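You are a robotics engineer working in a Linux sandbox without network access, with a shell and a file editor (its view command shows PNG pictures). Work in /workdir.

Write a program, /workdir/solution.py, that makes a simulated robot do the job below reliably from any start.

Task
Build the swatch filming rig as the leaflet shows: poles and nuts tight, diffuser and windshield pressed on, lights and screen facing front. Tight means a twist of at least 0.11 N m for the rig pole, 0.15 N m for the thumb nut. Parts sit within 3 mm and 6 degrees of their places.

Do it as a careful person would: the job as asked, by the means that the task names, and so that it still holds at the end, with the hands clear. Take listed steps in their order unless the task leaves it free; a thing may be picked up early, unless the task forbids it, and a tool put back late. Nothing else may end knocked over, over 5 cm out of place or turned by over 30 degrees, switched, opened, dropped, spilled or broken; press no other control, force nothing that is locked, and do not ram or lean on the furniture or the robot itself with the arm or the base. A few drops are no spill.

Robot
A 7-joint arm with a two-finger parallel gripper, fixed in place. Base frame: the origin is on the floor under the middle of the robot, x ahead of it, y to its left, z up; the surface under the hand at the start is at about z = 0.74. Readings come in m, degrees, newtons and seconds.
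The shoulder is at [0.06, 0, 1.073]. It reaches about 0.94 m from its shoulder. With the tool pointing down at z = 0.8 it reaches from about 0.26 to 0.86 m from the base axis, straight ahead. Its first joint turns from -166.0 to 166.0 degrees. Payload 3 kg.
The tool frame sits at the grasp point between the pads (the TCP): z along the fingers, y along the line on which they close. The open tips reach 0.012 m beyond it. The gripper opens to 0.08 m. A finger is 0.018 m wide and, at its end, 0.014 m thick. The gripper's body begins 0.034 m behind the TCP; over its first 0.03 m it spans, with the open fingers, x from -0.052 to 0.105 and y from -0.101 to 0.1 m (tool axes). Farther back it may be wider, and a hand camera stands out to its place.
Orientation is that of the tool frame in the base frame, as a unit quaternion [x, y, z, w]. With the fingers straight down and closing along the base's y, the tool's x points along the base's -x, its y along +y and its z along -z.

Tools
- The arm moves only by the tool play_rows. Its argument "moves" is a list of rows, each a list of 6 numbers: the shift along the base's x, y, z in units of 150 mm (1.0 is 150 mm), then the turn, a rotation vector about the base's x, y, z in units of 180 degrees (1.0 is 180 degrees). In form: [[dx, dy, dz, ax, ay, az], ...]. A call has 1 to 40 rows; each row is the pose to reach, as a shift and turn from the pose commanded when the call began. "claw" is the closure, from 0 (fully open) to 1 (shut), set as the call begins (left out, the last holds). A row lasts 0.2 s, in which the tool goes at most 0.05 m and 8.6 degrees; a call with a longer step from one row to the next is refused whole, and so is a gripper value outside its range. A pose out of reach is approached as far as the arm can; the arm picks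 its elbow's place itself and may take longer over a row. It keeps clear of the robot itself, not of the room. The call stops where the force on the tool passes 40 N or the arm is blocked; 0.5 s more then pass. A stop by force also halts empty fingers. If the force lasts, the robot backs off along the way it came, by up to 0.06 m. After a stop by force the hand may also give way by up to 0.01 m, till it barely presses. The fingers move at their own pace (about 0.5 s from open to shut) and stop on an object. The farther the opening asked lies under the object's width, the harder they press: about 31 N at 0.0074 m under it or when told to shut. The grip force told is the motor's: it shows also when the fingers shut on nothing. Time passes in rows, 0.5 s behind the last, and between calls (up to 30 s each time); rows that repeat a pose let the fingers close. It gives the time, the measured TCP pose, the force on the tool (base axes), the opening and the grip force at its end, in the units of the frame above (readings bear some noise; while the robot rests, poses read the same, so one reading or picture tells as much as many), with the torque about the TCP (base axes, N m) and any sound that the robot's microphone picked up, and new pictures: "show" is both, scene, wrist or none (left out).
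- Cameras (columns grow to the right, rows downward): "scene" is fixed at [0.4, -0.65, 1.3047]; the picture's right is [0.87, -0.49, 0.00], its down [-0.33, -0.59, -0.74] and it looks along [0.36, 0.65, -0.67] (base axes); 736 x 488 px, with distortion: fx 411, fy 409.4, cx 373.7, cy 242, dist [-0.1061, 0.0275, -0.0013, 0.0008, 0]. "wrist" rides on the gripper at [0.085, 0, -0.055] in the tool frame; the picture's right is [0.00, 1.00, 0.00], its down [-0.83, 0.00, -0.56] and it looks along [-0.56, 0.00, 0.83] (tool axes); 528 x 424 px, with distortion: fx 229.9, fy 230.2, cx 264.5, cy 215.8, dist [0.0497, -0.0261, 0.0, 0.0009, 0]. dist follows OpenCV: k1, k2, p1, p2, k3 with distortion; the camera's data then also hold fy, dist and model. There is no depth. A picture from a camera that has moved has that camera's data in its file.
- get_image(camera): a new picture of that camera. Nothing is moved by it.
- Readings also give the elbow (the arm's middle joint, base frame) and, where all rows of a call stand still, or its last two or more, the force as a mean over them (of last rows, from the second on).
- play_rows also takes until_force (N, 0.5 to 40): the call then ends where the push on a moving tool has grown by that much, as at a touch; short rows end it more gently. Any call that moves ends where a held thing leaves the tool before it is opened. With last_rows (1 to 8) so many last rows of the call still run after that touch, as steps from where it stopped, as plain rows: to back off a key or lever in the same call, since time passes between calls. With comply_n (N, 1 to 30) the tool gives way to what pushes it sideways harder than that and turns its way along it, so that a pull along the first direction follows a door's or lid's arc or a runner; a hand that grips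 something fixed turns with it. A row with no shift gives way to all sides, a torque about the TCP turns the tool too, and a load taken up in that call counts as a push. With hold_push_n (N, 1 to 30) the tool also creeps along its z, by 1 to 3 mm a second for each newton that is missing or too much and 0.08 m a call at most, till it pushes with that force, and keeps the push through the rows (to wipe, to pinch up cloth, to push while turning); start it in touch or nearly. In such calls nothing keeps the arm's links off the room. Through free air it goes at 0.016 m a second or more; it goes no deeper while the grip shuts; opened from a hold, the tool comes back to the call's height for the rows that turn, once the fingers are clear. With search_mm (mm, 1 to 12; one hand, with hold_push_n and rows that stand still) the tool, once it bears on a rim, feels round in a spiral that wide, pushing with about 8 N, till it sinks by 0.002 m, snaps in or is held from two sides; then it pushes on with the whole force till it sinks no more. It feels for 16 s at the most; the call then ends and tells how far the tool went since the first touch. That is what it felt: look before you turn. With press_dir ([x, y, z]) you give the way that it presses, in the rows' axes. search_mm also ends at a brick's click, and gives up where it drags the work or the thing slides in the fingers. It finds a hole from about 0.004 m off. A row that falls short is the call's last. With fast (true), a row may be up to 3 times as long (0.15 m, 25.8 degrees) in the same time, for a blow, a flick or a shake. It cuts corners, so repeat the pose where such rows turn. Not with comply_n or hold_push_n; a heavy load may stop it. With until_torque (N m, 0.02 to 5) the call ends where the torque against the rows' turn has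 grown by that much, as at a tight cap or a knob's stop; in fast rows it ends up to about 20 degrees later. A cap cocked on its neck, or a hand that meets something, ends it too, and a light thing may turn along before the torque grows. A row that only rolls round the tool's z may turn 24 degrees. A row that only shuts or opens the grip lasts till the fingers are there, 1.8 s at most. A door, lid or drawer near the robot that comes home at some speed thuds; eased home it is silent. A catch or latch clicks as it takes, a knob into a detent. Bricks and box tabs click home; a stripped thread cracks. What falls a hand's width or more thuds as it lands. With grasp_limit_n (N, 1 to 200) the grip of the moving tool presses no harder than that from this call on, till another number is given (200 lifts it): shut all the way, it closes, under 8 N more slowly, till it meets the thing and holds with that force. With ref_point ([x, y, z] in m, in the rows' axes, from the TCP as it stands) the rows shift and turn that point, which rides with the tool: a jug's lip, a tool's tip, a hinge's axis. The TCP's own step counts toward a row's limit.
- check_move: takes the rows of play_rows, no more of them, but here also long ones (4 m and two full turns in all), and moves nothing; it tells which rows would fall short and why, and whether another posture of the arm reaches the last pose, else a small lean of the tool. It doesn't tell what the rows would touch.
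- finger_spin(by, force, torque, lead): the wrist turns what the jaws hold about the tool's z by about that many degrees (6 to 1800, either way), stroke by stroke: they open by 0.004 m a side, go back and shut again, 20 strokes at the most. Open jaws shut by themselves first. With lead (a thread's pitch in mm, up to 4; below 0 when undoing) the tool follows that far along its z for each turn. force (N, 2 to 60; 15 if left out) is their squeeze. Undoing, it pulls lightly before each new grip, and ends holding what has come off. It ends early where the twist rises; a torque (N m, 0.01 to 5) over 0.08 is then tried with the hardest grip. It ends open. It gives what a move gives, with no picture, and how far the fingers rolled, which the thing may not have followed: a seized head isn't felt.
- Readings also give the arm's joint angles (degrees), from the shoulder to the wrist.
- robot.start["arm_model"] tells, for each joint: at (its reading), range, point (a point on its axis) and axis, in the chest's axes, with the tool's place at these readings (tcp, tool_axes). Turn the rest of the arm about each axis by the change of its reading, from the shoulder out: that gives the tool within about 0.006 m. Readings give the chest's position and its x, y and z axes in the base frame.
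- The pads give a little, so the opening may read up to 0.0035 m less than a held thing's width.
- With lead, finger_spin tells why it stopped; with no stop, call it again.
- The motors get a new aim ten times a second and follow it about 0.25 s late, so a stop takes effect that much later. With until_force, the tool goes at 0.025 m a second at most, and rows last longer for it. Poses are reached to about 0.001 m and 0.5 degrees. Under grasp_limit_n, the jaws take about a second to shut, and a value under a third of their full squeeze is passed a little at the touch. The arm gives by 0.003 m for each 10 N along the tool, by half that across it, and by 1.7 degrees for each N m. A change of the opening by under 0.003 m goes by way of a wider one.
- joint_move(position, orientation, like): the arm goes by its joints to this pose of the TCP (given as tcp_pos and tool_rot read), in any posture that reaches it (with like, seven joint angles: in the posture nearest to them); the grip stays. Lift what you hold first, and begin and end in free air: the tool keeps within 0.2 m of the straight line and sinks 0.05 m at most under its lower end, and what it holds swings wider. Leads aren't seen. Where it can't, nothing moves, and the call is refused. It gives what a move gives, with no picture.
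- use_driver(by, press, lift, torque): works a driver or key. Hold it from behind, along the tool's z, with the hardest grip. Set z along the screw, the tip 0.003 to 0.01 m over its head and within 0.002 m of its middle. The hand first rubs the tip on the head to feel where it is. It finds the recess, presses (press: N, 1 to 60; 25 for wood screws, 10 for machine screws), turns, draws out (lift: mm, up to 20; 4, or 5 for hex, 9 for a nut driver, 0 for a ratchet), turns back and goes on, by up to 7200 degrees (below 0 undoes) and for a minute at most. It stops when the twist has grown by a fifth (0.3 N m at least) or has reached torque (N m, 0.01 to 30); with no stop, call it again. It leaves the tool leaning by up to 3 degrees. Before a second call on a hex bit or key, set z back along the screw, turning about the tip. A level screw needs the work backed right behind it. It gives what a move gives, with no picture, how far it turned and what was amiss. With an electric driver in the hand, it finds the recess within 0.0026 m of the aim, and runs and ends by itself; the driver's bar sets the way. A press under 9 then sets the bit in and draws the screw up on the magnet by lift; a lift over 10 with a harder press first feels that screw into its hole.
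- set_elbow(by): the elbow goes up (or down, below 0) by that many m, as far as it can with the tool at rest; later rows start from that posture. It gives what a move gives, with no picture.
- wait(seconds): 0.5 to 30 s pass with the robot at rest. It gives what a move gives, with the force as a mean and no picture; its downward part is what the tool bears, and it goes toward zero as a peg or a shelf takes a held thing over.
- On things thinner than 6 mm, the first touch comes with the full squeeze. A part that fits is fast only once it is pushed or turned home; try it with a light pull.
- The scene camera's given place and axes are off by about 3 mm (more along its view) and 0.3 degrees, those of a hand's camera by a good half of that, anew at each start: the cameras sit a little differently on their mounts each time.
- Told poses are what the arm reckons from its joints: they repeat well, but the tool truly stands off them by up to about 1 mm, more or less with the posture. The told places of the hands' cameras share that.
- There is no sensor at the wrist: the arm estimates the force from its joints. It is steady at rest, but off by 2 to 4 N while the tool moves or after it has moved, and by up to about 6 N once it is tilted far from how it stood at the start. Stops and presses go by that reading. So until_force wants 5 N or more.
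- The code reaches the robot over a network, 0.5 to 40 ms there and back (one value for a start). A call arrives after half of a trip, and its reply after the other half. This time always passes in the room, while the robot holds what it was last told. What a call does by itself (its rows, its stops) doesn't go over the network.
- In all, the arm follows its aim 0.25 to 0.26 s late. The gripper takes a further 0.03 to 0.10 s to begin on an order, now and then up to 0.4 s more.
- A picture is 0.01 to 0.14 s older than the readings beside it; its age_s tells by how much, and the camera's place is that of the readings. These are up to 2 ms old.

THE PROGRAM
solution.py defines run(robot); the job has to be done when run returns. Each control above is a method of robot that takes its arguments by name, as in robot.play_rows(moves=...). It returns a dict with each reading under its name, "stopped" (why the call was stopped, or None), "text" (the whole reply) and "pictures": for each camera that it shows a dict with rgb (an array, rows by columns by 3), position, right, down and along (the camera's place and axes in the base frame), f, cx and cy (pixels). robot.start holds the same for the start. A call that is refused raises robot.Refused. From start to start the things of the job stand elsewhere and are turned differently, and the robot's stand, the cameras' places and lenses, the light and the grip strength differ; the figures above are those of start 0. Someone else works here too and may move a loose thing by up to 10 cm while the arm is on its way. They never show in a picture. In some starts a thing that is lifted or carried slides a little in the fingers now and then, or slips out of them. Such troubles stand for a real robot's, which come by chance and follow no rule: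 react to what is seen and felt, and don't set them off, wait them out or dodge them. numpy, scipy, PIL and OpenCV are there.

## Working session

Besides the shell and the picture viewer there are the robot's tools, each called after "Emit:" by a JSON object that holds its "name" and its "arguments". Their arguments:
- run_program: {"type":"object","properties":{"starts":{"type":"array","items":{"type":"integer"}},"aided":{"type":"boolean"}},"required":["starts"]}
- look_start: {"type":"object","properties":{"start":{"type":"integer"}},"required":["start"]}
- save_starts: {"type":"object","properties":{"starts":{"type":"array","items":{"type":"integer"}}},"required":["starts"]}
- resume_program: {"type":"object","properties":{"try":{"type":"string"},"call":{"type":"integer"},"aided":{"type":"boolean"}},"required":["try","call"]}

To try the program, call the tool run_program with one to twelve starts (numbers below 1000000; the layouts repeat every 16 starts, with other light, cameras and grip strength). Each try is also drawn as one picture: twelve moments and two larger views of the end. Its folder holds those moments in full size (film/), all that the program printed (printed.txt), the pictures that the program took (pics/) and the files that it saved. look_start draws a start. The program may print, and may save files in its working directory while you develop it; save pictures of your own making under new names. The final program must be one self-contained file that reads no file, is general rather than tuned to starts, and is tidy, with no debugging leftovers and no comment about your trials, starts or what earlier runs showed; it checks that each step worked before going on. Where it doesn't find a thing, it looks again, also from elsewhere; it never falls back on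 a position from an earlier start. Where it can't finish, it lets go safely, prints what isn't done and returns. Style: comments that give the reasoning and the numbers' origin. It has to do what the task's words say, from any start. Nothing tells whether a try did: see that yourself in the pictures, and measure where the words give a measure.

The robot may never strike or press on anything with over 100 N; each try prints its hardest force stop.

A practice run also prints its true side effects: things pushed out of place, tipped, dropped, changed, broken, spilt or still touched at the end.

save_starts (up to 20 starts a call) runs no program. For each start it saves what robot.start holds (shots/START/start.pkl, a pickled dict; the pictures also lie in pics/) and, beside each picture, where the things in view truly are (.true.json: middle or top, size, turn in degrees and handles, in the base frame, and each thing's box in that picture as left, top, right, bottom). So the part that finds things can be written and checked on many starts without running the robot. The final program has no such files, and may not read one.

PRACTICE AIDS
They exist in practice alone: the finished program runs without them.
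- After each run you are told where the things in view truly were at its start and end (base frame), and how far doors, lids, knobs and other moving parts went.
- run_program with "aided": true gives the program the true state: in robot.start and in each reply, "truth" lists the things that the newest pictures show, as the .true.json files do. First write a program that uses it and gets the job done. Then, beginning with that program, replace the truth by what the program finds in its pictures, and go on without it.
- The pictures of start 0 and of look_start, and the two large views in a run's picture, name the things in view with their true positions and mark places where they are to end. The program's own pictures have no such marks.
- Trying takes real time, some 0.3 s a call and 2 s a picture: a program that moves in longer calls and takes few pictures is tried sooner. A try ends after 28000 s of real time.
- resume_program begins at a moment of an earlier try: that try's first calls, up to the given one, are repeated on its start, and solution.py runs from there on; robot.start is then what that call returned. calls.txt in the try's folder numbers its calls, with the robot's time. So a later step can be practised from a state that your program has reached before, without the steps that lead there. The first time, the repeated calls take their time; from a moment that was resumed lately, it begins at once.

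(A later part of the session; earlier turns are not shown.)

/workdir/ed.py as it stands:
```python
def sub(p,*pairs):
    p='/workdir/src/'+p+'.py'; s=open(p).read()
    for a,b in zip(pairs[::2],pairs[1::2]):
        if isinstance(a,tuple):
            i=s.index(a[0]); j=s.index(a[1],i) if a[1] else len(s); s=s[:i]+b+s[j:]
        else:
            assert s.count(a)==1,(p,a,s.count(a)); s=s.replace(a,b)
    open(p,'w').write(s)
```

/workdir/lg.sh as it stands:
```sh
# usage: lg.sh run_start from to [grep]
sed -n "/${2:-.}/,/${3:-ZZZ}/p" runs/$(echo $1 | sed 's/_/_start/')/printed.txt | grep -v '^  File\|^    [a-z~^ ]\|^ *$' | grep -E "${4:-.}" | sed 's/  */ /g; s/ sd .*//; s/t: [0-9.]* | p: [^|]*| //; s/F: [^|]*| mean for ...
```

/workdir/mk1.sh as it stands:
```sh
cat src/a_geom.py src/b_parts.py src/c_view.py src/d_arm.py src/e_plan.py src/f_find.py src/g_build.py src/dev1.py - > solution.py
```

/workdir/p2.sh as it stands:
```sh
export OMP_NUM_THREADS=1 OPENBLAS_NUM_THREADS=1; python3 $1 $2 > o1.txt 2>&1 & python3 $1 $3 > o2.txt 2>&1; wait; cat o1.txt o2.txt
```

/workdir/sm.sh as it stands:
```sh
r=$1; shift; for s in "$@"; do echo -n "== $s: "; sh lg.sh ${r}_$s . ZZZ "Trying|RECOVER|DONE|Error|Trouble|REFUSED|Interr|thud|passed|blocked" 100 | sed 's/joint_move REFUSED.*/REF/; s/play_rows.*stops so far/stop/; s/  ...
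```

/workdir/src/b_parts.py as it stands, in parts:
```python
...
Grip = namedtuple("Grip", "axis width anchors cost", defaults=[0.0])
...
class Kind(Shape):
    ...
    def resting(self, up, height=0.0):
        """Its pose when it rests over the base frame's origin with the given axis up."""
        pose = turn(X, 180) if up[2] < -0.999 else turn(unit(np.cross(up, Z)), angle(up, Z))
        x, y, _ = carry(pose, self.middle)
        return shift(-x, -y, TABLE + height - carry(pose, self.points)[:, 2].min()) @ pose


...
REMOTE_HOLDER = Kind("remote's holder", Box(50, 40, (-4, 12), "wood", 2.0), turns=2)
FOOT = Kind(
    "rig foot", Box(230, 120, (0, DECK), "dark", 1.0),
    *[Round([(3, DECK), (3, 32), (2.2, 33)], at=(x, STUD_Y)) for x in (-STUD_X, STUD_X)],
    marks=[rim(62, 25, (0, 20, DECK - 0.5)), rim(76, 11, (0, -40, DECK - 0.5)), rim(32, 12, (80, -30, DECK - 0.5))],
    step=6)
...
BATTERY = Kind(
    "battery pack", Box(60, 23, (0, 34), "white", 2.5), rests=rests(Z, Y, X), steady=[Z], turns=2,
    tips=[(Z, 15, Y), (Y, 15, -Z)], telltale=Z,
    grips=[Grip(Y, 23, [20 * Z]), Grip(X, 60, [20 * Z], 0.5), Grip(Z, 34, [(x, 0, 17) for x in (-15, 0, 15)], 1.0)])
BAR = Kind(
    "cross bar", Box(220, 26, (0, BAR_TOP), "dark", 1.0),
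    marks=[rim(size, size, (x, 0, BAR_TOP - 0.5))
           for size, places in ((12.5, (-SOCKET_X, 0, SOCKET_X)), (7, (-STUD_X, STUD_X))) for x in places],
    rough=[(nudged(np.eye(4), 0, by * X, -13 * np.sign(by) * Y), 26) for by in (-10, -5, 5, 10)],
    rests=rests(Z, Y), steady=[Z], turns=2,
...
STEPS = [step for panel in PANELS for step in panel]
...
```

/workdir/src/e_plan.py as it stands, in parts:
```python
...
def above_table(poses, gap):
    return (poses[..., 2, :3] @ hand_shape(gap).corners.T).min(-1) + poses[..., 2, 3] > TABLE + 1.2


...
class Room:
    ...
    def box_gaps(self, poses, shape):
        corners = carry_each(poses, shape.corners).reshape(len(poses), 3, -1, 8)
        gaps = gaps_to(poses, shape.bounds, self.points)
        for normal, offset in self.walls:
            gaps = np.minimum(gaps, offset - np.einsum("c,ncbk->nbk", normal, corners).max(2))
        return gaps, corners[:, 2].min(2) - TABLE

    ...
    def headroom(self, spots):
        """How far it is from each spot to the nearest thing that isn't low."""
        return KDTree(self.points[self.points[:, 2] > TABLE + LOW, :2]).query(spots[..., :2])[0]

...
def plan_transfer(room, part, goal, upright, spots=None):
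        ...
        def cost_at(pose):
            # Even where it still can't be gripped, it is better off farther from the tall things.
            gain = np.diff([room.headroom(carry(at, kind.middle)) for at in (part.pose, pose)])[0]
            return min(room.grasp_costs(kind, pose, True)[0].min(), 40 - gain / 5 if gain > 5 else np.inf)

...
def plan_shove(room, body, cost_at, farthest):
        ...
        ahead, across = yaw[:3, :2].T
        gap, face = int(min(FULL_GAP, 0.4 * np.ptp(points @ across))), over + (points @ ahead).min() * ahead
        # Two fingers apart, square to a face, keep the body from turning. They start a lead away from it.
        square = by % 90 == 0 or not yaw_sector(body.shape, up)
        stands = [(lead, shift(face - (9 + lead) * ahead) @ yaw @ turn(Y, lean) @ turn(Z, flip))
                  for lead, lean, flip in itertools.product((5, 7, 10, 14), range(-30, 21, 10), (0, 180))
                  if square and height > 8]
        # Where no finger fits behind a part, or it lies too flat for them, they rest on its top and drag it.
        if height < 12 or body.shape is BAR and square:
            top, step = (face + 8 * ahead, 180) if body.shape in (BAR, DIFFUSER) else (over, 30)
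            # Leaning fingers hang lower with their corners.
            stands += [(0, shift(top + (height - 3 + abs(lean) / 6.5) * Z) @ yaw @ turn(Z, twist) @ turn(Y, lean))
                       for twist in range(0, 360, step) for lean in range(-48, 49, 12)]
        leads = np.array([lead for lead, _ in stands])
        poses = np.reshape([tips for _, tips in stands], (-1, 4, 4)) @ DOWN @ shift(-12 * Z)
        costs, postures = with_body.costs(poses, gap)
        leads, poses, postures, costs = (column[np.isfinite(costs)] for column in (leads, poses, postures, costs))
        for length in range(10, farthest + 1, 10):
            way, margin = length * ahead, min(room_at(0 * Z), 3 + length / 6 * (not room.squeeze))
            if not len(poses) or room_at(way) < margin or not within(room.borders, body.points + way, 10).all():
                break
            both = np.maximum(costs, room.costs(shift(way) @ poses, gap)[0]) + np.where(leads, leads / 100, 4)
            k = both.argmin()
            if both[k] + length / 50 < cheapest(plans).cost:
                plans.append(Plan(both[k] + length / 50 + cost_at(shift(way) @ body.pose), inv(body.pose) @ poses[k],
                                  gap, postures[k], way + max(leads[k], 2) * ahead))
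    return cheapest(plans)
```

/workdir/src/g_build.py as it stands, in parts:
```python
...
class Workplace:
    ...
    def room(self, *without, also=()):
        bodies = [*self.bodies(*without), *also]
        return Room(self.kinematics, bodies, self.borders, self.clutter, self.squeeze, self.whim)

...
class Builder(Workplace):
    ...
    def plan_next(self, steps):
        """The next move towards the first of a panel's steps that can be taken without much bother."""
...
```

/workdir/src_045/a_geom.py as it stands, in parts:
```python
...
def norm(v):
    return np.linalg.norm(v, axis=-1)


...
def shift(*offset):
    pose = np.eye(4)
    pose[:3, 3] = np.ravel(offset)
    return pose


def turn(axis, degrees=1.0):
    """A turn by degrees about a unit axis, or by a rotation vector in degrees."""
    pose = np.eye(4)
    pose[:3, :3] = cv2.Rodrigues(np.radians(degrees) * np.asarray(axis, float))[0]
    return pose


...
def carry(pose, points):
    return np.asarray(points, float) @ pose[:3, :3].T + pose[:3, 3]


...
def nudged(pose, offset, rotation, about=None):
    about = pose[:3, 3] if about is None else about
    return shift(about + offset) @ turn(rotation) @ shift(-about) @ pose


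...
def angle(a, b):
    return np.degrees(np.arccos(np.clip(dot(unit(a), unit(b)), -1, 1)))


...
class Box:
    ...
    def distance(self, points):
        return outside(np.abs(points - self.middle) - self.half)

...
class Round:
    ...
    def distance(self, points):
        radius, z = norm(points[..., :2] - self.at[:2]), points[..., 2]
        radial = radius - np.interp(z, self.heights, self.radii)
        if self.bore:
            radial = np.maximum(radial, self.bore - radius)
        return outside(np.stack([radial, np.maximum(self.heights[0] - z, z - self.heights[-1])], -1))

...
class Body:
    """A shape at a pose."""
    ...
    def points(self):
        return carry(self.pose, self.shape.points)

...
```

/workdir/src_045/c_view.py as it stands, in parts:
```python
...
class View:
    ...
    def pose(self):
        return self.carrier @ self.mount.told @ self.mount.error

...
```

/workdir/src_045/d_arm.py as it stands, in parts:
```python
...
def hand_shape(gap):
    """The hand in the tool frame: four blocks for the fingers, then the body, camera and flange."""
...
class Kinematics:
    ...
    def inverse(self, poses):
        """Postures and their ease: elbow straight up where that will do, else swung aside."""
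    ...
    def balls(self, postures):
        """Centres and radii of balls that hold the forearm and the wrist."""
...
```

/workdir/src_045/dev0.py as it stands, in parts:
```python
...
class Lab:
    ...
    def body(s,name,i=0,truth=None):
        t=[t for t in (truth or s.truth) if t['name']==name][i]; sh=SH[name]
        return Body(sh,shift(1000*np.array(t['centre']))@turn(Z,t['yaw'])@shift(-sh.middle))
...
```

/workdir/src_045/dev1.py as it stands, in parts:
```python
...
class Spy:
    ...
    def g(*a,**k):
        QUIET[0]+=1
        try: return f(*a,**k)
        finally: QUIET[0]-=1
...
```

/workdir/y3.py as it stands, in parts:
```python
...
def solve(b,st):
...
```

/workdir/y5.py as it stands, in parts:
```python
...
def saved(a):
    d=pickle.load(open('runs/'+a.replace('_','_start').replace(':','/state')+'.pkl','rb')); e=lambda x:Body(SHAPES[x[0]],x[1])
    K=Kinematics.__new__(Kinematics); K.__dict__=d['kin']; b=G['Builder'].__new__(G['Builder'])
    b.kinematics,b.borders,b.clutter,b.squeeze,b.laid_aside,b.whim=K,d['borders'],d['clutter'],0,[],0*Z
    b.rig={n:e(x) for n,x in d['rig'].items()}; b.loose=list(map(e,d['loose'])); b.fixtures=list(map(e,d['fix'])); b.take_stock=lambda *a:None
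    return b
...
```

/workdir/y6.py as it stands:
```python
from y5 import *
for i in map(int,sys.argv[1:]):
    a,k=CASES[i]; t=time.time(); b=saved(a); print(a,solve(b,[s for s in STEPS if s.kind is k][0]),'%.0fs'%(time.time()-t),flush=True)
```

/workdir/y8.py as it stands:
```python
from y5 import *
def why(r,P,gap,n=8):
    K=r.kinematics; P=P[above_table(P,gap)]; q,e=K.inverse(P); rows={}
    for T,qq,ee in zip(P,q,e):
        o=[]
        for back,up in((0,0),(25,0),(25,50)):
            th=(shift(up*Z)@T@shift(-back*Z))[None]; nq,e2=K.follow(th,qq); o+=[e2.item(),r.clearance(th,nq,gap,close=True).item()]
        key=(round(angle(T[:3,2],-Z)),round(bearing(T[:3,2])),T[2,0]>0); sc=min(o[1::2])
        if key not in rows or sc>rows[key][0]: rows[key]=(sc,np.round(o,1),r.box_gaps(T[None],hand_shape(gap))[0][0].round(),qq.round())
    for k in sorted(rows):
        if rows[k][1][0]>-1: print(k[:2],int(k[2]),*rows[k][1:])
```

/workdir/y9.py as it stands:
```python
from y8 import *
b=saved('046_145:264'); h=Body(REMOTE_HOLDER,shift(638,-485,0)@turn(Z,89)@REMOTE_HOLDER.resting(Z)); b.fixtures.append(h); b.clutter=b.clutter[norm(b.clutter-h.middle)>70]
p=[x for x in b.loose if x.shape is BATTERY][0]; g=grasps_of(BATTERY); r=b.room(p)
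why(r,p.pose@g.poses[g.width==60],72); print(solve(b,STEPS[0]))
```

```bash
cd /workdir && cat >> y9.py <<'E'
K=b.kinematics; P=p.pose@g.poses[g.width==60]; P=P[above_table(P,72)]; q,e=K.inverse(P)
for T,qq,ee in zip(P,q,e):
    if ee>0:
        c,ra=K.balls(qq[None]); d,i=KDTree(r.points).query(c[0]); print(round(angle(T[:3,2],-Z)),T[2,0]>0,T[:3,3].round(),qq.round(),(d-ra).round()[:6],(c[0,:,2]-ra-740).round()[:6],r.box_gaps(T[None],hand_shape(72))[1].min().round(1),r.points[i[(d-ra).argmin()]].round())
print(r.walls)
E
python3 y9.py | sed 's/  */ /g'
```

```text
(45, -88) 1 [ 0.3 -14.2 0.8 -1.2 1. 25. ] [50. 50. 50. 35. 32. 53. 28. 37. 50. 16.] [ -22. 87. -37. 37. -8. 38. -104.]
(53, -88) 1 [ 0.4 -14.2 0.8 0.3 1. 25. ] [50. 50. 50. 32. 26. 27. 18. 50. 50. -1.] [-33. 83. -4. 38. -61. 43. -83.]
 !!
53 True [ 723. -555. 762.] [-24. 88. -31. 36. -29. 38. -90.] [ 66. 57. 40. -33. 12. 76.] [111. 83. 89. 30. 72. 122.] 7.2 [ 628. -325. 816.]
53 True [ 723. -555. 765.] [-24. 87. -31. 38. -28. 37. -90.] [ 68. 60. 43. -31. 14. 78.] [114. 86. 92. 33. 76. 125.] 10.2 [ 628. -325. 816.]
53 True [ 723. -555. 768.] [-23. 87. -32. 39. -28. 37. -90.] [ 71. 63. 45. -30. 16. 80.] [117. 89. 95. 36. 79. 129.] 13.2 [ 628. -325. 816.]
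53 True [ 723. -555. 771.] [-23. 86. -32. 40. -28. 36. -90.] [ 73. 66. 47. -28. 18. 82.] [120. 92. 98. 39. 82. 132.] 16.2 [ 628. -325. 816.]
53 True [ 723. -555. 772.] [-23. 85. -32. 40. -28. 36. -90.] [ 74. 68. 48. -27. 19. 83.] [121. 94. 100. 40. 83. 134.] 17.7 [ 628. -325. 816.]
53 True [ 723. -555. 774.] [-33. 83. -4. 38. -61. 43. -83.] [ 75. 69. 60. -14. 36. 105.] [123. 95. 110. 51. 95. 146.] 19.2 [ 621. -325. 816.]
53 True [ 723. -552. 762.] [-22. 87. -34. 39. -26. 36. -90.] [ 65. 57. 38. -36. 10. 76.] [111. 83. 89. 30. 73. 123.] 7.2 [ 628. -325. 816.]
53 True [ 723. -549. 762.] [-33. 84. -5. 38. -62. 43. -82.] [ 64. 57. 49. -25. 30. 99.] [111. 83. 99. 40. 86. 138.] 7.2 [ 621. -325. 816.]
53 True [ 722. -546. 762.] [-33. 82. -5. 40. -62. 43. -81.] [ 63. 57. 49. -25. 33. 101.] [111. 83. 101. 42. 88. 141.] 7.2 [ 621. -325. 816.]
53 True [ 722. -544. 762.] [-33. 82. -5. 41. -63. 43. -80.] [ 62. 57. 49. -25. 34. 102.] [111. 83. 101. 43. 89. 142.] 7.2 [ 621. -325. 816.]
53 True [ 722. -543. 762.] [-33. 81. -5. 42. -63. 42. -80.] [ 62. 57. 48. -25. 35. 103.] [111. 83. 102. 43. 90. 144.] 7.2 [ 621. -325. 816.]
45 True [ 723. -555. 765.] [ -24. 90. -37. 32. -7. 40. -104.] [ 95. 79. 49. -22. 13. 74.] [138. 105. 98. 47. 86. 130.] 10.1 [ 650. -322. 816.]
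45 True [ 723. -555. 768.] [ -23. 89. -37. 34. -7. 39. -104.] [ 97. 82. 51. -19. 16. 77.] [141. 108. 101. 50. 90. 134.] 13.1 [ 650. -322. 816.]
45 True [ 723. -555. 771.] [ -23. 88. -37. 36. -7. 39. -104.] [100. 85. 53. -17. 19. 79.] [144. 111. 104. 53. 93. 138.] 16.1 [ 650. -322. 816.]
45 True [ 723. -555. 772.] [ -22. 88. -37. 36. -8. 39. -104.] [101. 86. 55. -16. 21. 81.] [145. 113. 105. 54. 95. 139.] 17.6 [ 650. -322. 816.]
45 True [ 723. -555. 774.] [ -22. 87. -37. 37. -8. 38. -104.] [102. 88. 56. -14. 23. 82.] [147. 114. 107. 56. 96. 141.] 19.1 [ 650. -322. 816.]
45 True [ 723. -552. 762.] [ -22. 90. -39. 35. -5. 39. -104.] [ 91. 76. 45. -26. 10. 72.] [135. 102. 95. 44. 84. 129.] 7.1 [ 650. -322. 816.]
45 True [ 723. -549. 762.] [-27. 85. -22. 37. -28. 40. -97.] [ 90. 76. 53. -20. 24. 88.] [135. 102. 102. 50. 93. 141.] 7.1 [ 635. -325. 816.]
45 True [ 723. -546. 762.] [-26. 84. -24. 39. -26. 38. -97.] [ 89. 76. 51. -22. 24. 89.] [135. 102. 102. 50. 94. 143.] 7.1 [ 635. -325. 816.]
45 True [ 722. -544. 762.] [-25. 84. -25. 41. -25. 38. -97.] [ 88. 76. 50. -23. 24. 89.] [135. 102. 102. 50. 95. 144.] 7.1 [ 635. -325. 816.]
45 True [ 722. -543. 762.] [-24. 84. -26. 42. -24. 37. -97.] [ 88. 76. 49. -23. 24. 89.] [135. 102. 102. 50. 95. 145.] 7.1 [ 635. -325. 816.]
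38 True [ 722. -545. 762.] [ -25. 89. -33. 32. -2. 43. -111.] [115. 92. 57. -5. 31. 84.] [155. 119. 109. 66. 106. 147.] 7.2 [ 650. -322. 816.]
38 True [ 722. -543. 762.] [ -24. 88. -34. 34. -1. 42. -111.] [114. 92. 56. -5. 32. 83.] [155. 119. 109. 66. 107. 149.] 7.2 [ 650. -322. 816.]
[(array([ 1. , -0.01, 0. ]), np.float64(1028.8006528018886)), (array([0.01, 1. , 0. ]), np.float64(438.5737836282395))]
```

```bash
cd /workdir && cat > e1.py <<'E'
from ed import sub
sub('b_parts','''Grip(X, 60, [20 * Z], 0.5), Grip(Z''','''Grip(X, 60, [20 * Z, 28 * Z], 0.5),
           Grip(Z''')
sub('e_plan',('        if height < 12 or body.shape is BAR','        leads = np'),'''        tops = [shift(spot + (height - 7) * Z) @ yaw @ turn(Z, twist) for spot in (over, face + 8 * ahead)
                for twist in range(0, 360, 30) if body.shape is not FOOT and height < 0.65 * np.ptp(points @ ahead)]
        # Both have to bear on it, and leaning fingers hang lower with their corners.
        stands += [(0, top @ shift((4 + abs(lean) / 6.5) * Z) @ turn(Y, lean)) for top in tops
                   if body.distance(carry(top, np.outer([-1, 1], (gap / 2 + 4) * Y) - Z)).max() < 0
                   for lean in range(-48, 49, 12)]
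''','''        leads, poses, postures, costs = (column[np.isfinite(costs)] for column in (leads, poses, postures, costs))
''','''        costs += np.where(leads, leads / 100, 4)
        few = costs.argsort()[:min(np.isfinite(costs).sum(), 50)]
        leads, poses, postures, costs = leads[few], poses[few], postures[few], costs[few]
''','''gap)[0]) + np.where(leads, leads / 100, 4)''','''gap)[0] + 4 * (leads == 0))''')
E
PYTHONPATH=. python3 e1.py; cat > y9.py <<'E'
from y8 import *
R=np.random.default_rng(int(sys.argv[1]))
for _ in range(3):
  b=saved('046_145:134'); h=Body(REMOTE_HOLDER,shift(638,-485,0)@turn(Z,89)@REMOTE_HOLDER.resting(Z)); b.fixtures.append(h); b.clutter=b.clutter[norm(b.clutter-h.middle)>70]
  p=[x for x in b.loose if x.shape is BATTERY][0]; p.pose=nudged(p.pose,R.normal(0,1.5,3)*(X+Y),R.normal(0,1.5)*Z); t=time.time()
  pl=b.plan_next([STEPS[0]])[0]; print(pl.way,pl.posture.round())
  print(solve(b,STEPS[0]),time.time()-t)
E
sh p2.sh y9.py 1 2; sed -n '/^def plan_shove/,$p' src/e_plan.py
```

```text
[-52.    -0.55   0.  ] [ -36.   76.   -5.   45.   -6.   38. -153.]
 batt 20.6w/24S batt 7.8w60/38 22.562763214111328
[41.92  2.51  0.  ] [-47.  68.  15.  66.  58.   1. 102.]
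 batt 56.9w/48S phon 19.2w74/8> batt 15.8w/48S batt 10.7w60/30> batt 6.1w60/38 49.21625065803528
[41.93  2.47  0.  ] [-47.  68.  16.  66.  58.   1. 102.]
 batt 56.1w/48S phon 19.1w74/8> batt 15.6w/48S batt 10.7w60/30> batt 6.1w60/38 44.03103852272034
[-71.99   1.39   0.  ] [-36.  77.  -7.  43.  -5.  39.  28.]
 batt 18.0w/24S batt 9.0w60/38 19.734458446502686
[31.93  2.08  0.  ] [-47.  68.  15.  66.  58.   1. 102.]
 batt 58.4w/48S phon 18.2w74/8> batt 14.7w/36S batt 10.3w60/38 45.49036622047424
[-45.95  24.34   0.  ] [ -39.   76.   -1.   44.  -11.   38. -153.]
 batt 21.2w/24S batt 10.7w60/15> batt 6.1w60/38 22.375419855117798
def plan_shove(room, body, cost_at, farthest):
    """The best way to shove a body along the table, given the cost of working with it at a pose."""
    def room_at(way):
        return Body(body.shape, shift(way) @ body.pose).distance(room.points).min()

    points, up, plans = body.points - body.middle, body.pose[2, :3], []
    height, over = float(np.ptp(points[:, 2])), body.middle * (X + Y) + (TABLE + 7) * Z
    with_body = Room(room.kinematics, [body], room.borders, room.points, room.squeeze)
    for by in range(0, 360, 15 if room.squeeze else 30):
        yaw = turn(Z, bearing(body.pose[:3, np.abs(up).argmin()]) + by)
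        ahead, across = yaw[:3, :2].T
        gap, face = int(min(FULL_GAP, 0.4 * np.ptp(points @ across))), over + (points @ ahead).min() * ahead
        # Two fingers apart, square to a face, keep the body from turning. They start a lead away from it.
        square = by % 90 == 0 or not yaw_sector(body.shape, up)
        stands = [(lead, shift(face - (9 + lead) * ahead) @ yaw @ turn(Y, lean) @ turn(Z, flip))
                  for lead, lean, flip in itertools.product((5, 7, 10, 14), range(-30, 21, 10), (0, 180))
                  if square and height > 8]
        # Where no finger fits behind a part, or it lies too flat for them, they rest on its top and drag it.
        tops = [shift(spot + (height - 7) * Z) @ yaw @ turn(Z, twist) for spot in (over, face + 8 * ahead)
                for twist in range(0, 360, 30) if body.shape is not FOOT and height < 0.65 * np.ptp(points @ ahead)]
        # Both have to bear on it, and leaning fingers hang lower with their corners.
        stands += [(0, top @ shift((4 + abs(lean) / 6.5) * Z) @ turn(Y, lean)) for top in tops
                   if body.distance(carry(top, np.outer([-1, 1], (gap / 2 + 4) * Y) - Z)).max() < 0
                   for lean in range(-48, 49, 12)]
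        leads = np.array([lead for lead, _ in stands])
        poses = np.reshape([tips for _, tips in stands], (-1, 4, 4)) @ DOWN @ shift(-12 * Z)
        costs, postures = with_body.costs(poses, gap)
        costs += np.where(leads, leads / 100, 4)
        few = costs.argsort()[:min(np.isfinite(costs).sum(), 50)]
        leads, poses, postures, costs = leads[few], poses[few], postures[few], costs[few]
        for length in range(10, farthest + 1, 10):
            way, margin = length * ahead, min(room_at(0 * Z), 3 + length / 6 * (not room.squeeze))
            if not len(poses) or room_at(way) < margin or not within(room.borders, body.points + way, 10).all():
                break
            both = np.maximum(costs, room.costs(shift(way) @ poses, gap)[0] + 4 * (leads == 0))
            k = both.argmin()
            if both[k] + length / 50 < cheapest(plans).cost:
                plans.append(Plan(both[k] + length / 50 + cost_at(shift(way) @ body.pose), inv(body.pose) @ poses[k],
                                  gap, postures[k], way + max(leads[k], 2) * ahead))
    return cheapest(plans)
```

```bash
cd /workdir && cat > e1.py <<'E'
from ed import sub
sub('e_plan','range(-48, 49, 12)','range(-50, 51, 10)',('            # Even where it still can','            return min(room.grasp_costs'),
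'''            # Even where it still can't be gripped, it is better off away from tall things and the end of reach.
            spots = np.array([part.middle, carry(pose, kind.middle)])[:, :2]
            gain, = np.diff(room.headroom(spots) - 2 * np.maximum(norm(spots - room.kinematics.shoulder[:2]), 750))
''')
E
PYTHONPATH=. python3 e1.py; sh p2.sh y9.py 1 2; timeout 400 sh p2.sh y6.py "2 4 6" "3 7"
```

```text
[-72.    -0.76   0.  ] [ -37.   80.   -1.   38.  -17.   35. -146.]
 batt 23.9w/30S batt 10.4w60/38 10.723641872406006
None [-31.  55.   0.  62.   4.  56. -33.]
 batt 15.8qw/30S batt 10.4w60/8> batt 6.1w60/38 40.9342839717865
None [-31.  55.   0.  62.   4.  56. -33.]
 batt 15.7qw/30S batt 10.4w60/8> batt 6.1w60/38 49.92688202857971
[-71.99   1.39   0.  ] [ -36.   83.   -5.   34.  -12.   37. -146.]
 batt 19.8w/30S batt 9.0w60/38 10.986248016357422
None [-31.  55.   0.  62.   4.  56. -33.]
 batt 16.0qw/30S batt 10.3w60/8> batt 6.1w60/38 39.0851731300354
[-71.95  -2.63   0.  ] [ -49.   76.   17.   54.   -8.   12. -195.]
 batt 24.5w/40S batt 10.6w60/38 12.011679649353027
046_145:784  remo 19.8w30.0/7> filt 13.1w/10S filt 12.2qw/10S filt 24.5w38/0 32s
046_131:651  !! 26s
046_140:1020  remo 57.0qw/30S !! 48s
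046_151:835  !! 33s
046_142:706  filt 51.5w/30S filt 52.9w/30S filt 50.3qw/30S filt 47.4qw/20S filt 45.5qw/20S !! 108s
```

```bash
cd /workdir && sh mkf.sh | head -4; echo 'PATIENCE=14' | sh mk1.sh
```

```text
2423 lines; long: []
once: []
unused flanks {'eye'}
['print(f"Trying again: {trouble}.")', 'print("All parts are on the rig.")', 'print(f"Stopping, as {trouble}. Not done: {left}.")', 'print(f"Not done: the {name} wasn\'t felt to come tight.")']
```

Emit:
{"name": "run_program", "arguments": {"starts": [161,177,149,150,152,153,156,157]}}

```text
start 161: the program ran to its end; ended at 1077 s after 424 calls; force stops 0; side effects: none; picture: runs/047_start161/film.png
truly, at the start (base frame, m): rig foot middle [0.599, -0.084, 0.756], turned -89.0 degrees; cross bar middle [0.731, -0.121, 0.748], turned -86.0 degrees; ring light middle [0.665, 0.115, 0.749], turned -90.0 degrees; microphone middle [0.533, -0.49, 0.774], turned -82.0 degrees; fill light middle [0.634, -0.303, 0.781], turned -90.0 degrees; colour filter middle [0.73, -0.291, 0.769], turned -88.0 degrees; shutter remote middle [0.784, -0.25, 0.765], turned 83.0 degrees; battery pack middle [0.722, -0.557, 0.757], turned -176.0 degrees; phone middle [0.749, -0.398, 0.819], turned -89.0 degrees; rig pole middle [0.434, 0.168, 0.789], turned -68.0 degrees; rig pole middle [0.524, 0.274, 0.789], turned -66.0 degrees; thumb nut middle [0.439, -0.257, 0.747], turned -107.0 degrees; thumb nut middle [0.534, -0.243, 0.747], turned -77.0 degrees; diffuser ring middle [0.728, 0.281, 0.745], turned 23.0 degrees; foam windshield middle [0.671, -0.377, 0.757], turned -133.0 degrees; parts block middle [0.635, -0.275, 0.749], turned -90.0 degrees
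truly, at the end (base frame, m): rig foot middle [0.599, -0.083, 0.756], turned -89.0 degrees; cross bar middle [0.731, -0.121, 0.748], turned -86.0 degrees; ring light middle [0.665, 0.115, 0.749], turned -90.0 degrees; microphone middle [0.533, -0.49, 0.774], turned -82.0 degrees; fill light middle [0.634, -0.303, 0.781], turned -90.0 degrees; colour filter middle [0.73, -0.291, 0.769], turned -88.0 degrees; shutter remote middle [0.784, -0.25, 0.765], turned 83.0 degrees; battery pack middle [0.754, -0.624, 0.757], turned -173.0 degrees; phone middle [0.54, 0.28, 0.813], turned 120.0 degrees; rig pole middle [0.627, 0.012, 0.814], turned -61.0 degrees; rig pole middle [0.63, -0.178, 0.814], turned -35.0 degrees; thumb nut middle [0.439, -0.257, 0.747], turned -107.0 degrees; thumb nut middle [0.534, -0.243, 0.747], turned -77.0 degrees; diffuser ring middle [0.728, 0.281, 0.745], turned 23.0 degrees; foam windshield middle [0.671, -0.377, 0.757], turned -133.0 degrees; phone rest middle [0.749, -0.398, 0.753], turned -89.0 degrees

start 177: the program ran to its end; ended at 1601 s after 632 calls; force stops 0; side effects: none; picture: runs/047_start177/film.png
truly, at the start (base frame, m): rig foot middle [0.599, -0.084, 0.756], turned -89.0 degrees; cross bar middle [0.731, -0.121, 0.748], turned -86.0 degrees; ring light middle [0.665, 0.115, 0.749], turned -90.0 degrees; microphone middle [0.533, -0.49, 0.774], turned -82.0 degrees; fill light middle [0.634, -0.303, 0.781], turned -90.0 degrees; colour filter middle [0.73, -0.291, 0.769], turned -88.0 degrees; shutter remote middle [0.784, -0.25, 0.765], turned 83.0 degrees; battery pack middle [0.722, -0.557, 0.757], turned -176.0 degrees; phone middle [0.749, -0.398, 0.819], turned -89.0 degrees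; rig pole middle [0.434, 0.168, 0.789], turned -68.0 degrees; rig pole middle [0.524, 0.274, 0.789], turned -66.0 degrees; thumb nut middle [0.439, -0.257, 0.747], turned -107.0 degrees; thumb nut middle [0.534, -0.243, 0.747], turned -77.0 degrees; diffuser ring middle [0.728, 0.281, 0.745], turned 23.0 degrees; foam windshield middle [0.671, -0.377, 0.757], turned -133.0 degrees; parts block middle [0.635, -0.275, 0.749], turned -90.0 degrees
truly, at the end (base frame, m): rig foot middle [0.598, -0.083, 0.756], turned -90.0 degrees; cross bar middle [0.628, -0.082, 0.847], turned -90.0 degrees; ring light middle [0.626, -0.082, 0.948], turned -90.0 degrees; microphone middle [0.628, -0.022, 0.877], turned 89.0 degrees; fill light middle [0.627, -0.142, 0.878], turned -90.0 degrees; colour filter middle [0.617, -0.143, 0.901], turned -90.0 degrees; shutter remote middle [0.568, -0.163, 0.773], turned 90.0 degrees; battery pack middle [0.619, -0.083, 0.769], turned -89.0 degrees; phone middle [0.557, -0.083, 0.819], turned -89.0 degrees; rig pole middle [0.628, 0.012, 0.814], turned 84.0 degrees; rig pole middle [0.628, -0.178, 0.814], turned -5.0 degrees; thumb nut middle [0.628, 0.012, 0.863], turned 53.0 degrees; thumb nut middle [0.628, -0.178, 0.863], turned 83.0 degrees; diffuser ring middle [0.614, -0.082, 0.99], turned -90.0 degrees; foam windshield middle [0.628, -0.022, 0.905], turned -73.0 degrees

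start 149: the program ran to its end; ended at 1451 s after 576 calls; force stops 0; side effects: none; picture: runs/047_start149/film.png
truly, at the start (base frame, m): rig foot middle [0.459, 0.37, 0.756], turned 80.0 degrees; cross bar middle [0.575, 0.489, 0.748], turned -44.0 degrees; ring light middle [0.415, 0.621, 0.749], turned -45.0 degrees; microphone middle [0.639, 0.493, 0.774], turned 98.0 degrees; fill light middle [0.694, 0.287, 0.781], turned -41.0 degrees; colour filter middle [0.707, 0.382, 0.769], turned -33.0 degrees; shutter remote middle [0.861, 0.223, 0.765], turned -151.0 degrees; battery pack middle [0.56, 0.081, 0.757], turned 30.0 degrees; phone middle [0.793, 0.311, 0.819], turned -38.0 degrees; rig pole middle [0.196, 0.534, 0.789], turned -81.0 degrees; rig pole middle [0.199, 0.691, 0.789], turned -66.0 degrees; thumb nut middle [0.58, 0.247, 0.747], turned -32.0 degrees; thumb nut middle [0.545, 0.207, 0.747], turned 148.0 degrees; diffuser ring middle [0.303, 0.757, 0.745], turned -136.0 degrees; foam windshield middle [0.62, 0.164, 0.757], turned -38.0 degrees
truly, at the end (base frame, m): rig foot middle [0.459, 0.37, 0.756], turned 80.0 degrees; cross bar middle [0.429, 0.374, 0.847], turned -100.0 degrees; ring light middle [0.431, 0.374, 0.948], turned 80.0 degrees; microphone middle [0.419, 0.315, 0.877], turned 82.0 degrees; fill light middle [0.442, 0.433, 0.878], turned 80.0 degrees; colour filter middle [0.451, 0.431, 0.901], turned 80.0 degrees; battery pack middle [0.439, 0.374, 0.769], turned 80.0 degrees; phone middle [0.498, 0.362, 0.819], turned 81.0 degrees; rig pole middle [0.413, 0.281, 0.814], turned 2.0 degrees; rig pole middle [0.445, 0.468, 0.814], turned -28.0 degrees; thumb nut middle [0.445, 0.468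, 0.863], turned -147.0 degrees; thumb nut middle [0.413, 0.281, 0.863], turned 3.0 degrees; diffuser ring middle [0.444, 0.372, 0.99], turned -100.0 degrees; foam windshield middle [0.419, 0.315, 0.905], turned 101.0 degrees

start 150: the program ran to its end; ended at 1964 s after 856 calls; force stops 0; side effects: none; picture: runs/047_start150/film.png
truly, at the start (base frame, m): rig foot middle [0.627, -0.055, 0.756], turned -93.0 degrees; cross bar middle [0.739, -0.068, 0.748], turned -96.0 degrees; ring light middle [0.685, 0.181, 0.749], turned -94.0 degrees; microphone middle [0.503, -0.278, 0.774], turned -3.0 degrees; fill light middle [0.618, -0.303, 0.781], turned -120.0 degrees; colour filter middle [0.723, -0.243, 0.769], turned -97.0 degrees; shutter remote middle [0.448, -0.035, 0.765], turned -118.0 degrees; battery pack middle [0.453, -0.343, 0.757], turned 21.0 degrees; phone middle [0.766, -0.35, 0.819], turned -71.0 degrees; rig pole middle [0.487, 0.164, 0.789], turned -77.0 degrees; rig pole middle [0.52, 0.282, 0.789], turned -111.0 degrees; thumb nut middle [0.474, -0.213, 0.747], turned -83.0 degrees; thumb nut middle [0.55, -0.32, 0.747], turned -67.0 degrees; diffuser ring middle [0.696, 0.38, 0.745], turned -42.0 degrees; foam windshield middle [0.584, -0.369, 0.757], turned -1.0 degrees
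truly, at the end (base frame, m): rig foot middle [0.626, -0.055, 0.756], turned -93.0 degrees; cross bar middle [0.655, -0.056, 0.847], turned 87.0 degrees; ring light middle [0.654, -0.056, 0.948], turned -93.0 degrees; microphone middle [0.659, 0.005, 0.877], turned -95.0 degrees; fill light middle [0.652, -0.116, 0.878], turned -93.0 degrees; colour filter middle [0.642, -0.116, 0.901], turned -93.0 degrees; shutter remote middle [0.592, -0.133, 0.773], turned 87.0 degrees; battery pack middle [0.646, -0.056, 0.769], turned -93.0 degrees; phone middle [0.585, -0.053, 0.819], turned -93.0 degrees; rig pole middle [0.661, 0.038, 0.814], turned 178.0 degrees; rig pole middle [0.651, -0.151, 0.814], turned -9.0 degrees; thumb nut middle [0.661, 0.038, 0.863], turned 21.0 degrees; thumb nut middle [0.651, -0.151, 0.863], turned -56.0 degrees; diffuser ring middle [0.642, -0.055, 0.99], turned -93.0 degrees; foam windshield middle [0.659, 0.005, 0.905], turned 56.0 degrees

start 152: the program ran to its end; ended at 1878 s after 734 calls; force stops 0; side effects: none; picture: runs/047_start152/film.png
truly, at the start (base frame, m): rig foot middle [0.612, -0.039, 0.756], turned -84.0 degrees; cross bar middle [0.727, -0.042, 0.748], turned 94.0 degrees; ring light middle [0.665, 0.165, 0.749], turned -90.0 degrees; microphone middle [0.49, -0.088, 0.774], turned -40.0 degrees; fill light middle [0.626, -0.277, 0.781], turned -92.0 degrees; colour filter middle [0.722, -0.23, 0.769], turned -84.0 degrees; shutter remote middle [0.832, -0.357, 0.765], turned 111.0 degrees; battery pack middle [0.518, -0.446, 0.757], turned 157.0 degrees; phone middle [0.725, -0.38, 0.819], turned -79.0 degrees; rig pole middle [0.532, 0.187, 0.789], turned -99.0 degrees;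 rig pole middle [0.463, 0.225, 0.789], turned -59.0 degrees; thumb nut middle [0.456, -0.157, 0.747], turned 119.0 degrees; thumb nut middle [0.551, -0.228, 0.747], turned -116.0 degrees; diffuser ring middle [0.651, 0.325, 0.745], turned -87.0 degrees; foam windshield middle [0.506, -0.336, 0.757], turned 69.0 degrees; parts block middle [0.628, -0.249, 0.749], turned -92.0 degrees
truly, at the end (base frame, m): rig foot middle [0.611, -0.039, 0.756], turned -84.0 degrees; cross bar middle [0.641, -0.035, 0.847], turned 96.0 degrees; ring light middle [0.64, -0.035, 0.948], turned -84.0 degrees; microphone middle [0.635, 0.025, 0.877], turned -87.0 degrees; fill light middle [0.647, -0.095, 0.878], turned -84.0 degrees; colour filter middle [0.638, -0.096, 0.901], turned 96.0 degrees; shutter remote middle [0.59, -0.121, 0.773], turned -84.0 degrees; battery pack middle [0.632, -0.037, 0.769], turned -84.0 degrees; phone middle [0.571, -0.043, 0.819], turned -83.0 degrees; rig pole middle [0.651, -0.13, 0.814], turned 108.0 degrees; rig pole middle [0.631, 0.059, 0.814], turned 37.0 degrees; thumb nut middle [0.631, 0.059, 0.863], turned 5.0 degrees; thumb nut middle [0.651, -0.13, 0.863], turned 101.0 degrees; diffuser ring middle [0.628, -0.037, 0.99], turned -84.0 degrees; foam windshield middle [0.635, 0.025, 0.905], turned 135.0 degrees

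start 153: the program ran to its end; ended at 1863 s after 815 calls; force stops 0; side effects: none; picture: runs/047_start153/film.png
truly, at the start (base frame, m): rig foot middle [0.576, 0.375, 0.756], turned -48.0 degrees; cross bar middle [0.665, 0.47, 0.748], turned -42.0 degrees; ring light middle [0.468, 0.573, 0.749], turned -40.0 degrees; microphone middle [0.413, 0.268, 0.774], turned 116.0 degrees; fill light middle [0.751, 0.236, 0.781], turned -38.0 degrees; colour filter middle [0.785, 0.334, 0.769], turned -21.0 degrees; shutter remote middle [0.772, 0.042, 0.765], turned -163.0 degrees; battery pack middle [0.497, 0.189, 0.757], turned -75.0 degrees; phone middle [0.934, 0.269, 0.819], turned -54.0 degrees; rig pole middle [0.262, 0.5, 0.789], turned -78.0 degrees; rig pole middle [0.329, 0.438, 0.789], turned -75.0 degrees; thumb nut middle [0.558, 0.156, 0.747], turned -51.0 degrees; thumb nut middle [0.7, 0.193, 0.747], turned -65.0 degrees; diffuser ring middle [0.328, 0.639, 0.745], turned 45.0 degrees; foam windshield middle [0.822, 0.178, 0.757], turned -87.0 degrees; parts block middle [0.73, 0.254, 0.749], turned -38.0 degrees
truly, at the end (base frame, m): rig foot middle [0.573, 0.374, 0.756], turned -48.0 degrees; cross bar middle [0.595, 0.395, 0.847], turned -49.0 degrees; ring light middle [0.594, 0.394, 0.948], turned -48.0 degrees; microphone middle [0.555, 0.44, 0.877], turned 127.0 degrees; fill light middle [0.634, 0.35, 0.878], turned -48.0 degrees; colour filter middle [0.627, 0.343, 0.901], turned -48.0 degrees; shutter remote middle [0.605, 0.294, 0.773], turned 131.0 degrees; battery pack middle [0.589, 0.387, 0.769], turned 132.0 degrees; phone middle [0.543, 0.347, 0.819], turned -48.0 degrees; rig pole middle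 [0.532, 0.465, 0.814], turned 148.0 degrees; rig pole middle [0.659, 0.324, 0.814], turned 59.0 degrees; thumb nut middle [0.532, 0.465, 0.863], turned 118.0 degrees; thumb nut middle [0.659, 0.324, 0.863], turned 126.0 degrees; diffuser ring middle [0.585, 0.386, 0.99], turned -48.0 degrees; foam windshield middle [0.555, 0.44, 0.905], turned -31.0 degrees

start 156: the program ran to its end; ended at 1656 s after 682 calls; force stops 0; side effects: none; picture: runs/047_start156/film.png
truly, at the start (base frame, m): rig foot middle [0.62, 0.491, 0.756], turned -48.0 degrees; cross bar middle [0.454, 0.264, 0.748], turned 141.0 degrees; ring light middle [0.425, 0.587, 0.749], turned -45.0 degrees; microphone middle [0.499, 0.326, 0.774], turned -16.0 degrees; fill light middle [0.706, 0.26, 0.781], turned -47.0 degrees; colour filter middle [0.756, 0.358, 0.769], turned -31.0 degrees; shutter remote middle [0.797, 0.398, 0.765], turned -176.0 degrees; battery pack middle [0.585, 0.34, 0.757], turned -38.0 degrees; phone middle [0.867, 0.251, 0.819], turned -21.0 degrees; rig pole middle [0.291, 0.541, 0.789], turned -29.0 degrees; rig pole middle [0.237, 0.499, 0.789], turned -75.0 degrees; thumb nut middle [0.596, 0.243, 0.747], turned -34.0 degrees; thumb nut middle [0.639, 0.137, 0.747], turned -10.0 degrees; diffuser ring middle [0.223, 0.662, 0.745], turned 173.0 degrees; foam windshield middle [0.685, 0.107, 0.757], turned -31.0 degrees; parts block middle [0.688, 0.281, 0.749], turned -47.0 degrees
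truly, at the end (base frame, m): rig foot middle [0.615, 0.485, 0.756], turned -44.0 degrees; cross bar middle [0.634, 0.507, 0.847], turned -44.0 degrees; ring light middle [0.634, 0.506, 0.948], turned -42.0 degrees; microphone middle [0.591, 0.548, 0.877], turned -44.0 degrees; fill light middle [0.677, 0.465, 0.878], turned -44.0 degrees; colour filter middle [0.67, 0.457, 0.901], turned -44.0 degrees; shutter remote middle [0.651, 0.409, 0.773], turned 136.0 degrees; battery pack middle [0.629, 0.499, 0.769], turned -44.0 degrees; phone middle [0.587, 0.456, 0.819], turned -43.0 degrees; rig pole middle [0.567, 0.572, 0.814], turned 78.0 degrees; rig pole middle [0.704, 0.441, 0.814], turned -104.0 degrees; thumb nut middle [0.567, 0.572, 0.863], turned 176.0 degrees; thumb nut middle [0.704, 0.441, 0.863], turned 21.0 degrees; diffuser ring middle [0.626, 0.497, 0.99], turned 138.0 degrees; foam windshield middle [0.591, 0.548, 0.905], turned 76.0 degrees

start 157: the program ran to its end; ended at 1469 s after 616 calls; force stops 0; side effects: none; picture: runs/047_start157/film.png
truly, at the start (base frame, m): rig foot middle [0.543, -0.21, 0.756], turned 156.0 degrees; cross bar middle [0.717, -0.231, 0.748], turned -90.0 degrees; ring light middle [0.665, 0.015, 0.749], turned -90.0 degrees; microphone middle [0.373, -0.268, 0.774], turned -168.0 degrees; fill light middle [0.646, -0.438, 0.781], turned -85.0 degrees; colour filter middle [0.716, -0.39, 0.769], turned -91.0 degrees; shutter remote middle [0.766, -0.269, 0.765], turned -12.0 degrees; battery pack middle [0.555, -0.556, 0.757], turned 43.0 degrees; phone middle [0.728, -0.495, 0.819], turned -75.0 degrees; rig pole middle [0.604, 0.102, 0.789], turned -76.0 degrees; rig pole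 middle [0.531, 0.174, 0.789], turned -120.0 degrees; thumb nut middle [0.477, -0.385, 0.747], turned -67.0 degrees; thumb nut middle [0.573, -0.381, 0.747], turned -99.0 degrees; diffuser ring middle [0.396, 0.034, 0.745], turned 13.0 degrees; foam windshield middle [0.558, -0.488, 0.757], turned -118.0 degrees
truly, at the end (base frame, m): rig foot middle [0.542, -0.21, 0.756], turned 155.0 degrees; cross bar middle [0.528, -0.238, 0.847], turned 155.0 degrees; ring light middle [0.528, -0.237, 0.948], turned 155.0 degrees; microphone middle [0.582, -0.263, 0.877], turned -119.0 degrees; fill light middle [0.475, -0.211, 0.878], turned 154.0 degrees; colour filter middle [0.479, -0.203, 0.901], turned 154.0 degrees; shutter remote middle [0.482, -0.149, 0.773], turned 153.0 degrees; battery pack middle [0.533, -0.228, 0.769], turned 155.0 degrees; phone middle [0.558, -0.174, 0.819], turned 155.0 degrees; rig pole middle [0.443, -0.197, 0.814], turned 126.0 degrees; rig pole middle [0.615, -0.278, 0.814], turned -50.0 degrees; thumb nut middle [0.615, -0.278, 0.863], turned 79.0 degrees; thumb nut middle [0.443, -0.197, 0.863], turned 99.0 degrees; diffuser ring middle [0.534, -0.226, 0.99], turned 155.0 degrees; foam windshield middle [0.582, -0.263, 0.905], turned 127.0 degrees
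```

```bash
cd /workdir; sh sm.sh 047 161 177 149 150 152 153 156 157 2>&1 | cut -c1-220 | head -120
```

```text
== 161: battery pack doesn't show 152;hand can't get at the battery pack or its place 202;hand can't get at the battery pack or its place 227;hand can't get at the battery pack or its place 284;hand can't get at the batt

== 177:  ! 167 REF; ! 170 REF; ! 172 REF; ! 484 REF; ! 487 REF;DONE 632 09:21:38;

== 149: DONE 576 09:20:00;

== 150: thumb nut didn't give way 305;thumb nut didn't give way 372; ! 691 REF; ! 727 REF; ! 730 REF; ! 822 REF; ! 824 REF;DONE 856 09:32:51;

== 152: rig pole doesn't show 127; ! 595 REF;DONE 734 09:25:02;

== 153: rig pole slipped out of the grip 110;thumb nut doesn't show 278;ring light slipped out of the grip 587; ! 680 REF; ! 771 REF; ! 772 REF; ! 775 REF;DONE 815 09:25:20;

== 156:  ! 482 REF;shutter remote can't be placed as it is held 605;DONE 682 09:22:10;

== 157: DONE 616 09:18:07;
```

```bash
cd /workdir; cat sm.sh lg.sh mk1.sh mkf.sh; wc -l src/*; ls
```

```text
r=$1; shift; for s in "$@"; do echo -n "== $s: "; sh lg.sh ${r}_$s . ZZZ "Trying|RECOVER|DONE|Error|Trouble|REFUSED|Interr|thud|passed|blocked" 100 | sed 's/joint_move REFUSED.*/REF/; s/play_rows.*stops so far/stop/; s/ as it was thought to stand//' | tr '\n' ';' | sed 's/Trying again: the //g; s/.;RECOVER//g' | cut -c1-900; echo; done
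# usage: lg.sh run_start from to [grep]
sed -n "/${2:-.}/,/${3:-ZZZ}/p" runs/$(echo $1 | sed 's/_/_start/')/printed.txt | grep -v '^  File\|^    [a-z~^ ]\|^ *$' | grep -E "${4:-.}" | sed 's/  */ /g; s/ sd .*//; s/t: [0-9.]* | p: [^|]*| //; s/F: [^|]*| mean force/mF/; s/stopped in row/row/; s/FORCE ro/FORCE/; s/array//; s/\(gap [0-9]*\..\)[0-9]*/\1/' | cut -c1-${5:-170}
cat src/a_geom.py src/b_parts.py src/c_view.py src/d_arm.py src/e_plan.py src/f_find.py src/g_build.py src/dev1.py - > solution.py
cat src/a_geom.py src/b_parts.py src/c_view.py src/d_arm.py src/e_plan.py src/f_find.py src/g_build.py | grep -v '^ *self\.note(\|^ *print("label"\|^ *print("   slide' > solution.py
python3 - <<'P'
import ast,re,collections
s=open('solution.py').read(); t=ast.parse(s)
print(len(s.splitlines()),'lines; long:',[(i+1,len(l)) for i,l in enumerate(s.splitlines()) if len(l)>120])
c=collections.Counter(re.findall(r'\w+',s)); names=set()
for n in ast.walk(t):
    if isinstance(n,(ast.FunctionDef,ast.ClassDef)): names.add(n.name)
    if isinstance(n,ast.Name): names.add(n.id)
    if isinstance(n,ast.Attribute) and isinstance(n.ctx,ast.Store): names.add(n.attr)
    if isinstance(n,ast.arg): names.add(n.arg)
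import builtins
print('once:',[n for n in names if c[n]==1 and not hasattr(builtins,n)])
for f in ast.walk(t):
    if isinstance(f,ast.FunctionDef):
        st={n.id for n in ast.walk(f) if isinstance(n,ast.Name) and isinstance(n.ctx,ast.Store)}|{a.arg for a in f.args.args}; ld={n.id for n in ast.walk(f) if isinstance(n,ast.Name) and isinstance(n.ctx,ast.Load)}
        if st-ld-{'_','self'}: print('unused',f.name,st-ld-{'_','self'})
print([l.strip() for l in s.splitlines() if 'print(' in l or 'note(' in l])
P
   349 src/a_geom.py
   165 src/b_parts.py
    42 src/base0.py
   241 src/c_view.py
   210 src/d_arm.py
    43 src/dev0.py
   105 src/dev1.py
   372 src/e_plan.py
   318 src/f_find.py
   777 src/g_build.py
  2622 total
__pycache__
cov.txt
cov2.txt
crop.py
devlib.py
e1.py
e40.py
e41.py
e42.py
e43.py
e44.py
e45.py
e46.py
e47.py
e48.py
ed.py
final_045.py
k1.py
k2.py
k3.py
k4.py
k5.py
k6.py
k7.py
k8.py
k9.py
last.sh
lf.py
lf2.py
lg.sh
m1.py
m2.py
mem.txt
mk0.sh
mk1.sh
mkf.sh
mont.py
o1.txt
o2.txt
o3.txt
p2.sh
p6.sh
pics
r1.py
r2.py
r3.py
r3.sh
r4.py
r5.py
r6.py
rings.pkl
runs
sh.py
shots
sm.sh
solution.py
src
src_042
src_045
start0
stops.pkl
t1.py
t2.py
t3.py
t4.py
t5.py
t6.py
t7.py
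t8.py
t9.py
tab.py
u0.py
u1.py
u2.py
u3.py
u4.py
u5.py
u6.py
u7.py
u8.py
v1.py
v2.py
v3.py
v4.py
v5.py
v6.py
w1.py
w10.py
w11.py
w12.py
w2.py
w3.py
w4.py
w5.py
w6.py
w7.py
w7a.txt
w7b.txt
w8.py
w9.py
worlds.pkl
worlds2.pkl
x1.py
x2.py
x3.py
x4.py
x5.py
x_dif.py
x_dif2.py
x_dif3.py
x_drop.py
x_nut.py
x_spin.py
y1.py
y2.py
y3.py
y4.py
y5.py
y6.py
y7.py
y8.py
y9.py
```

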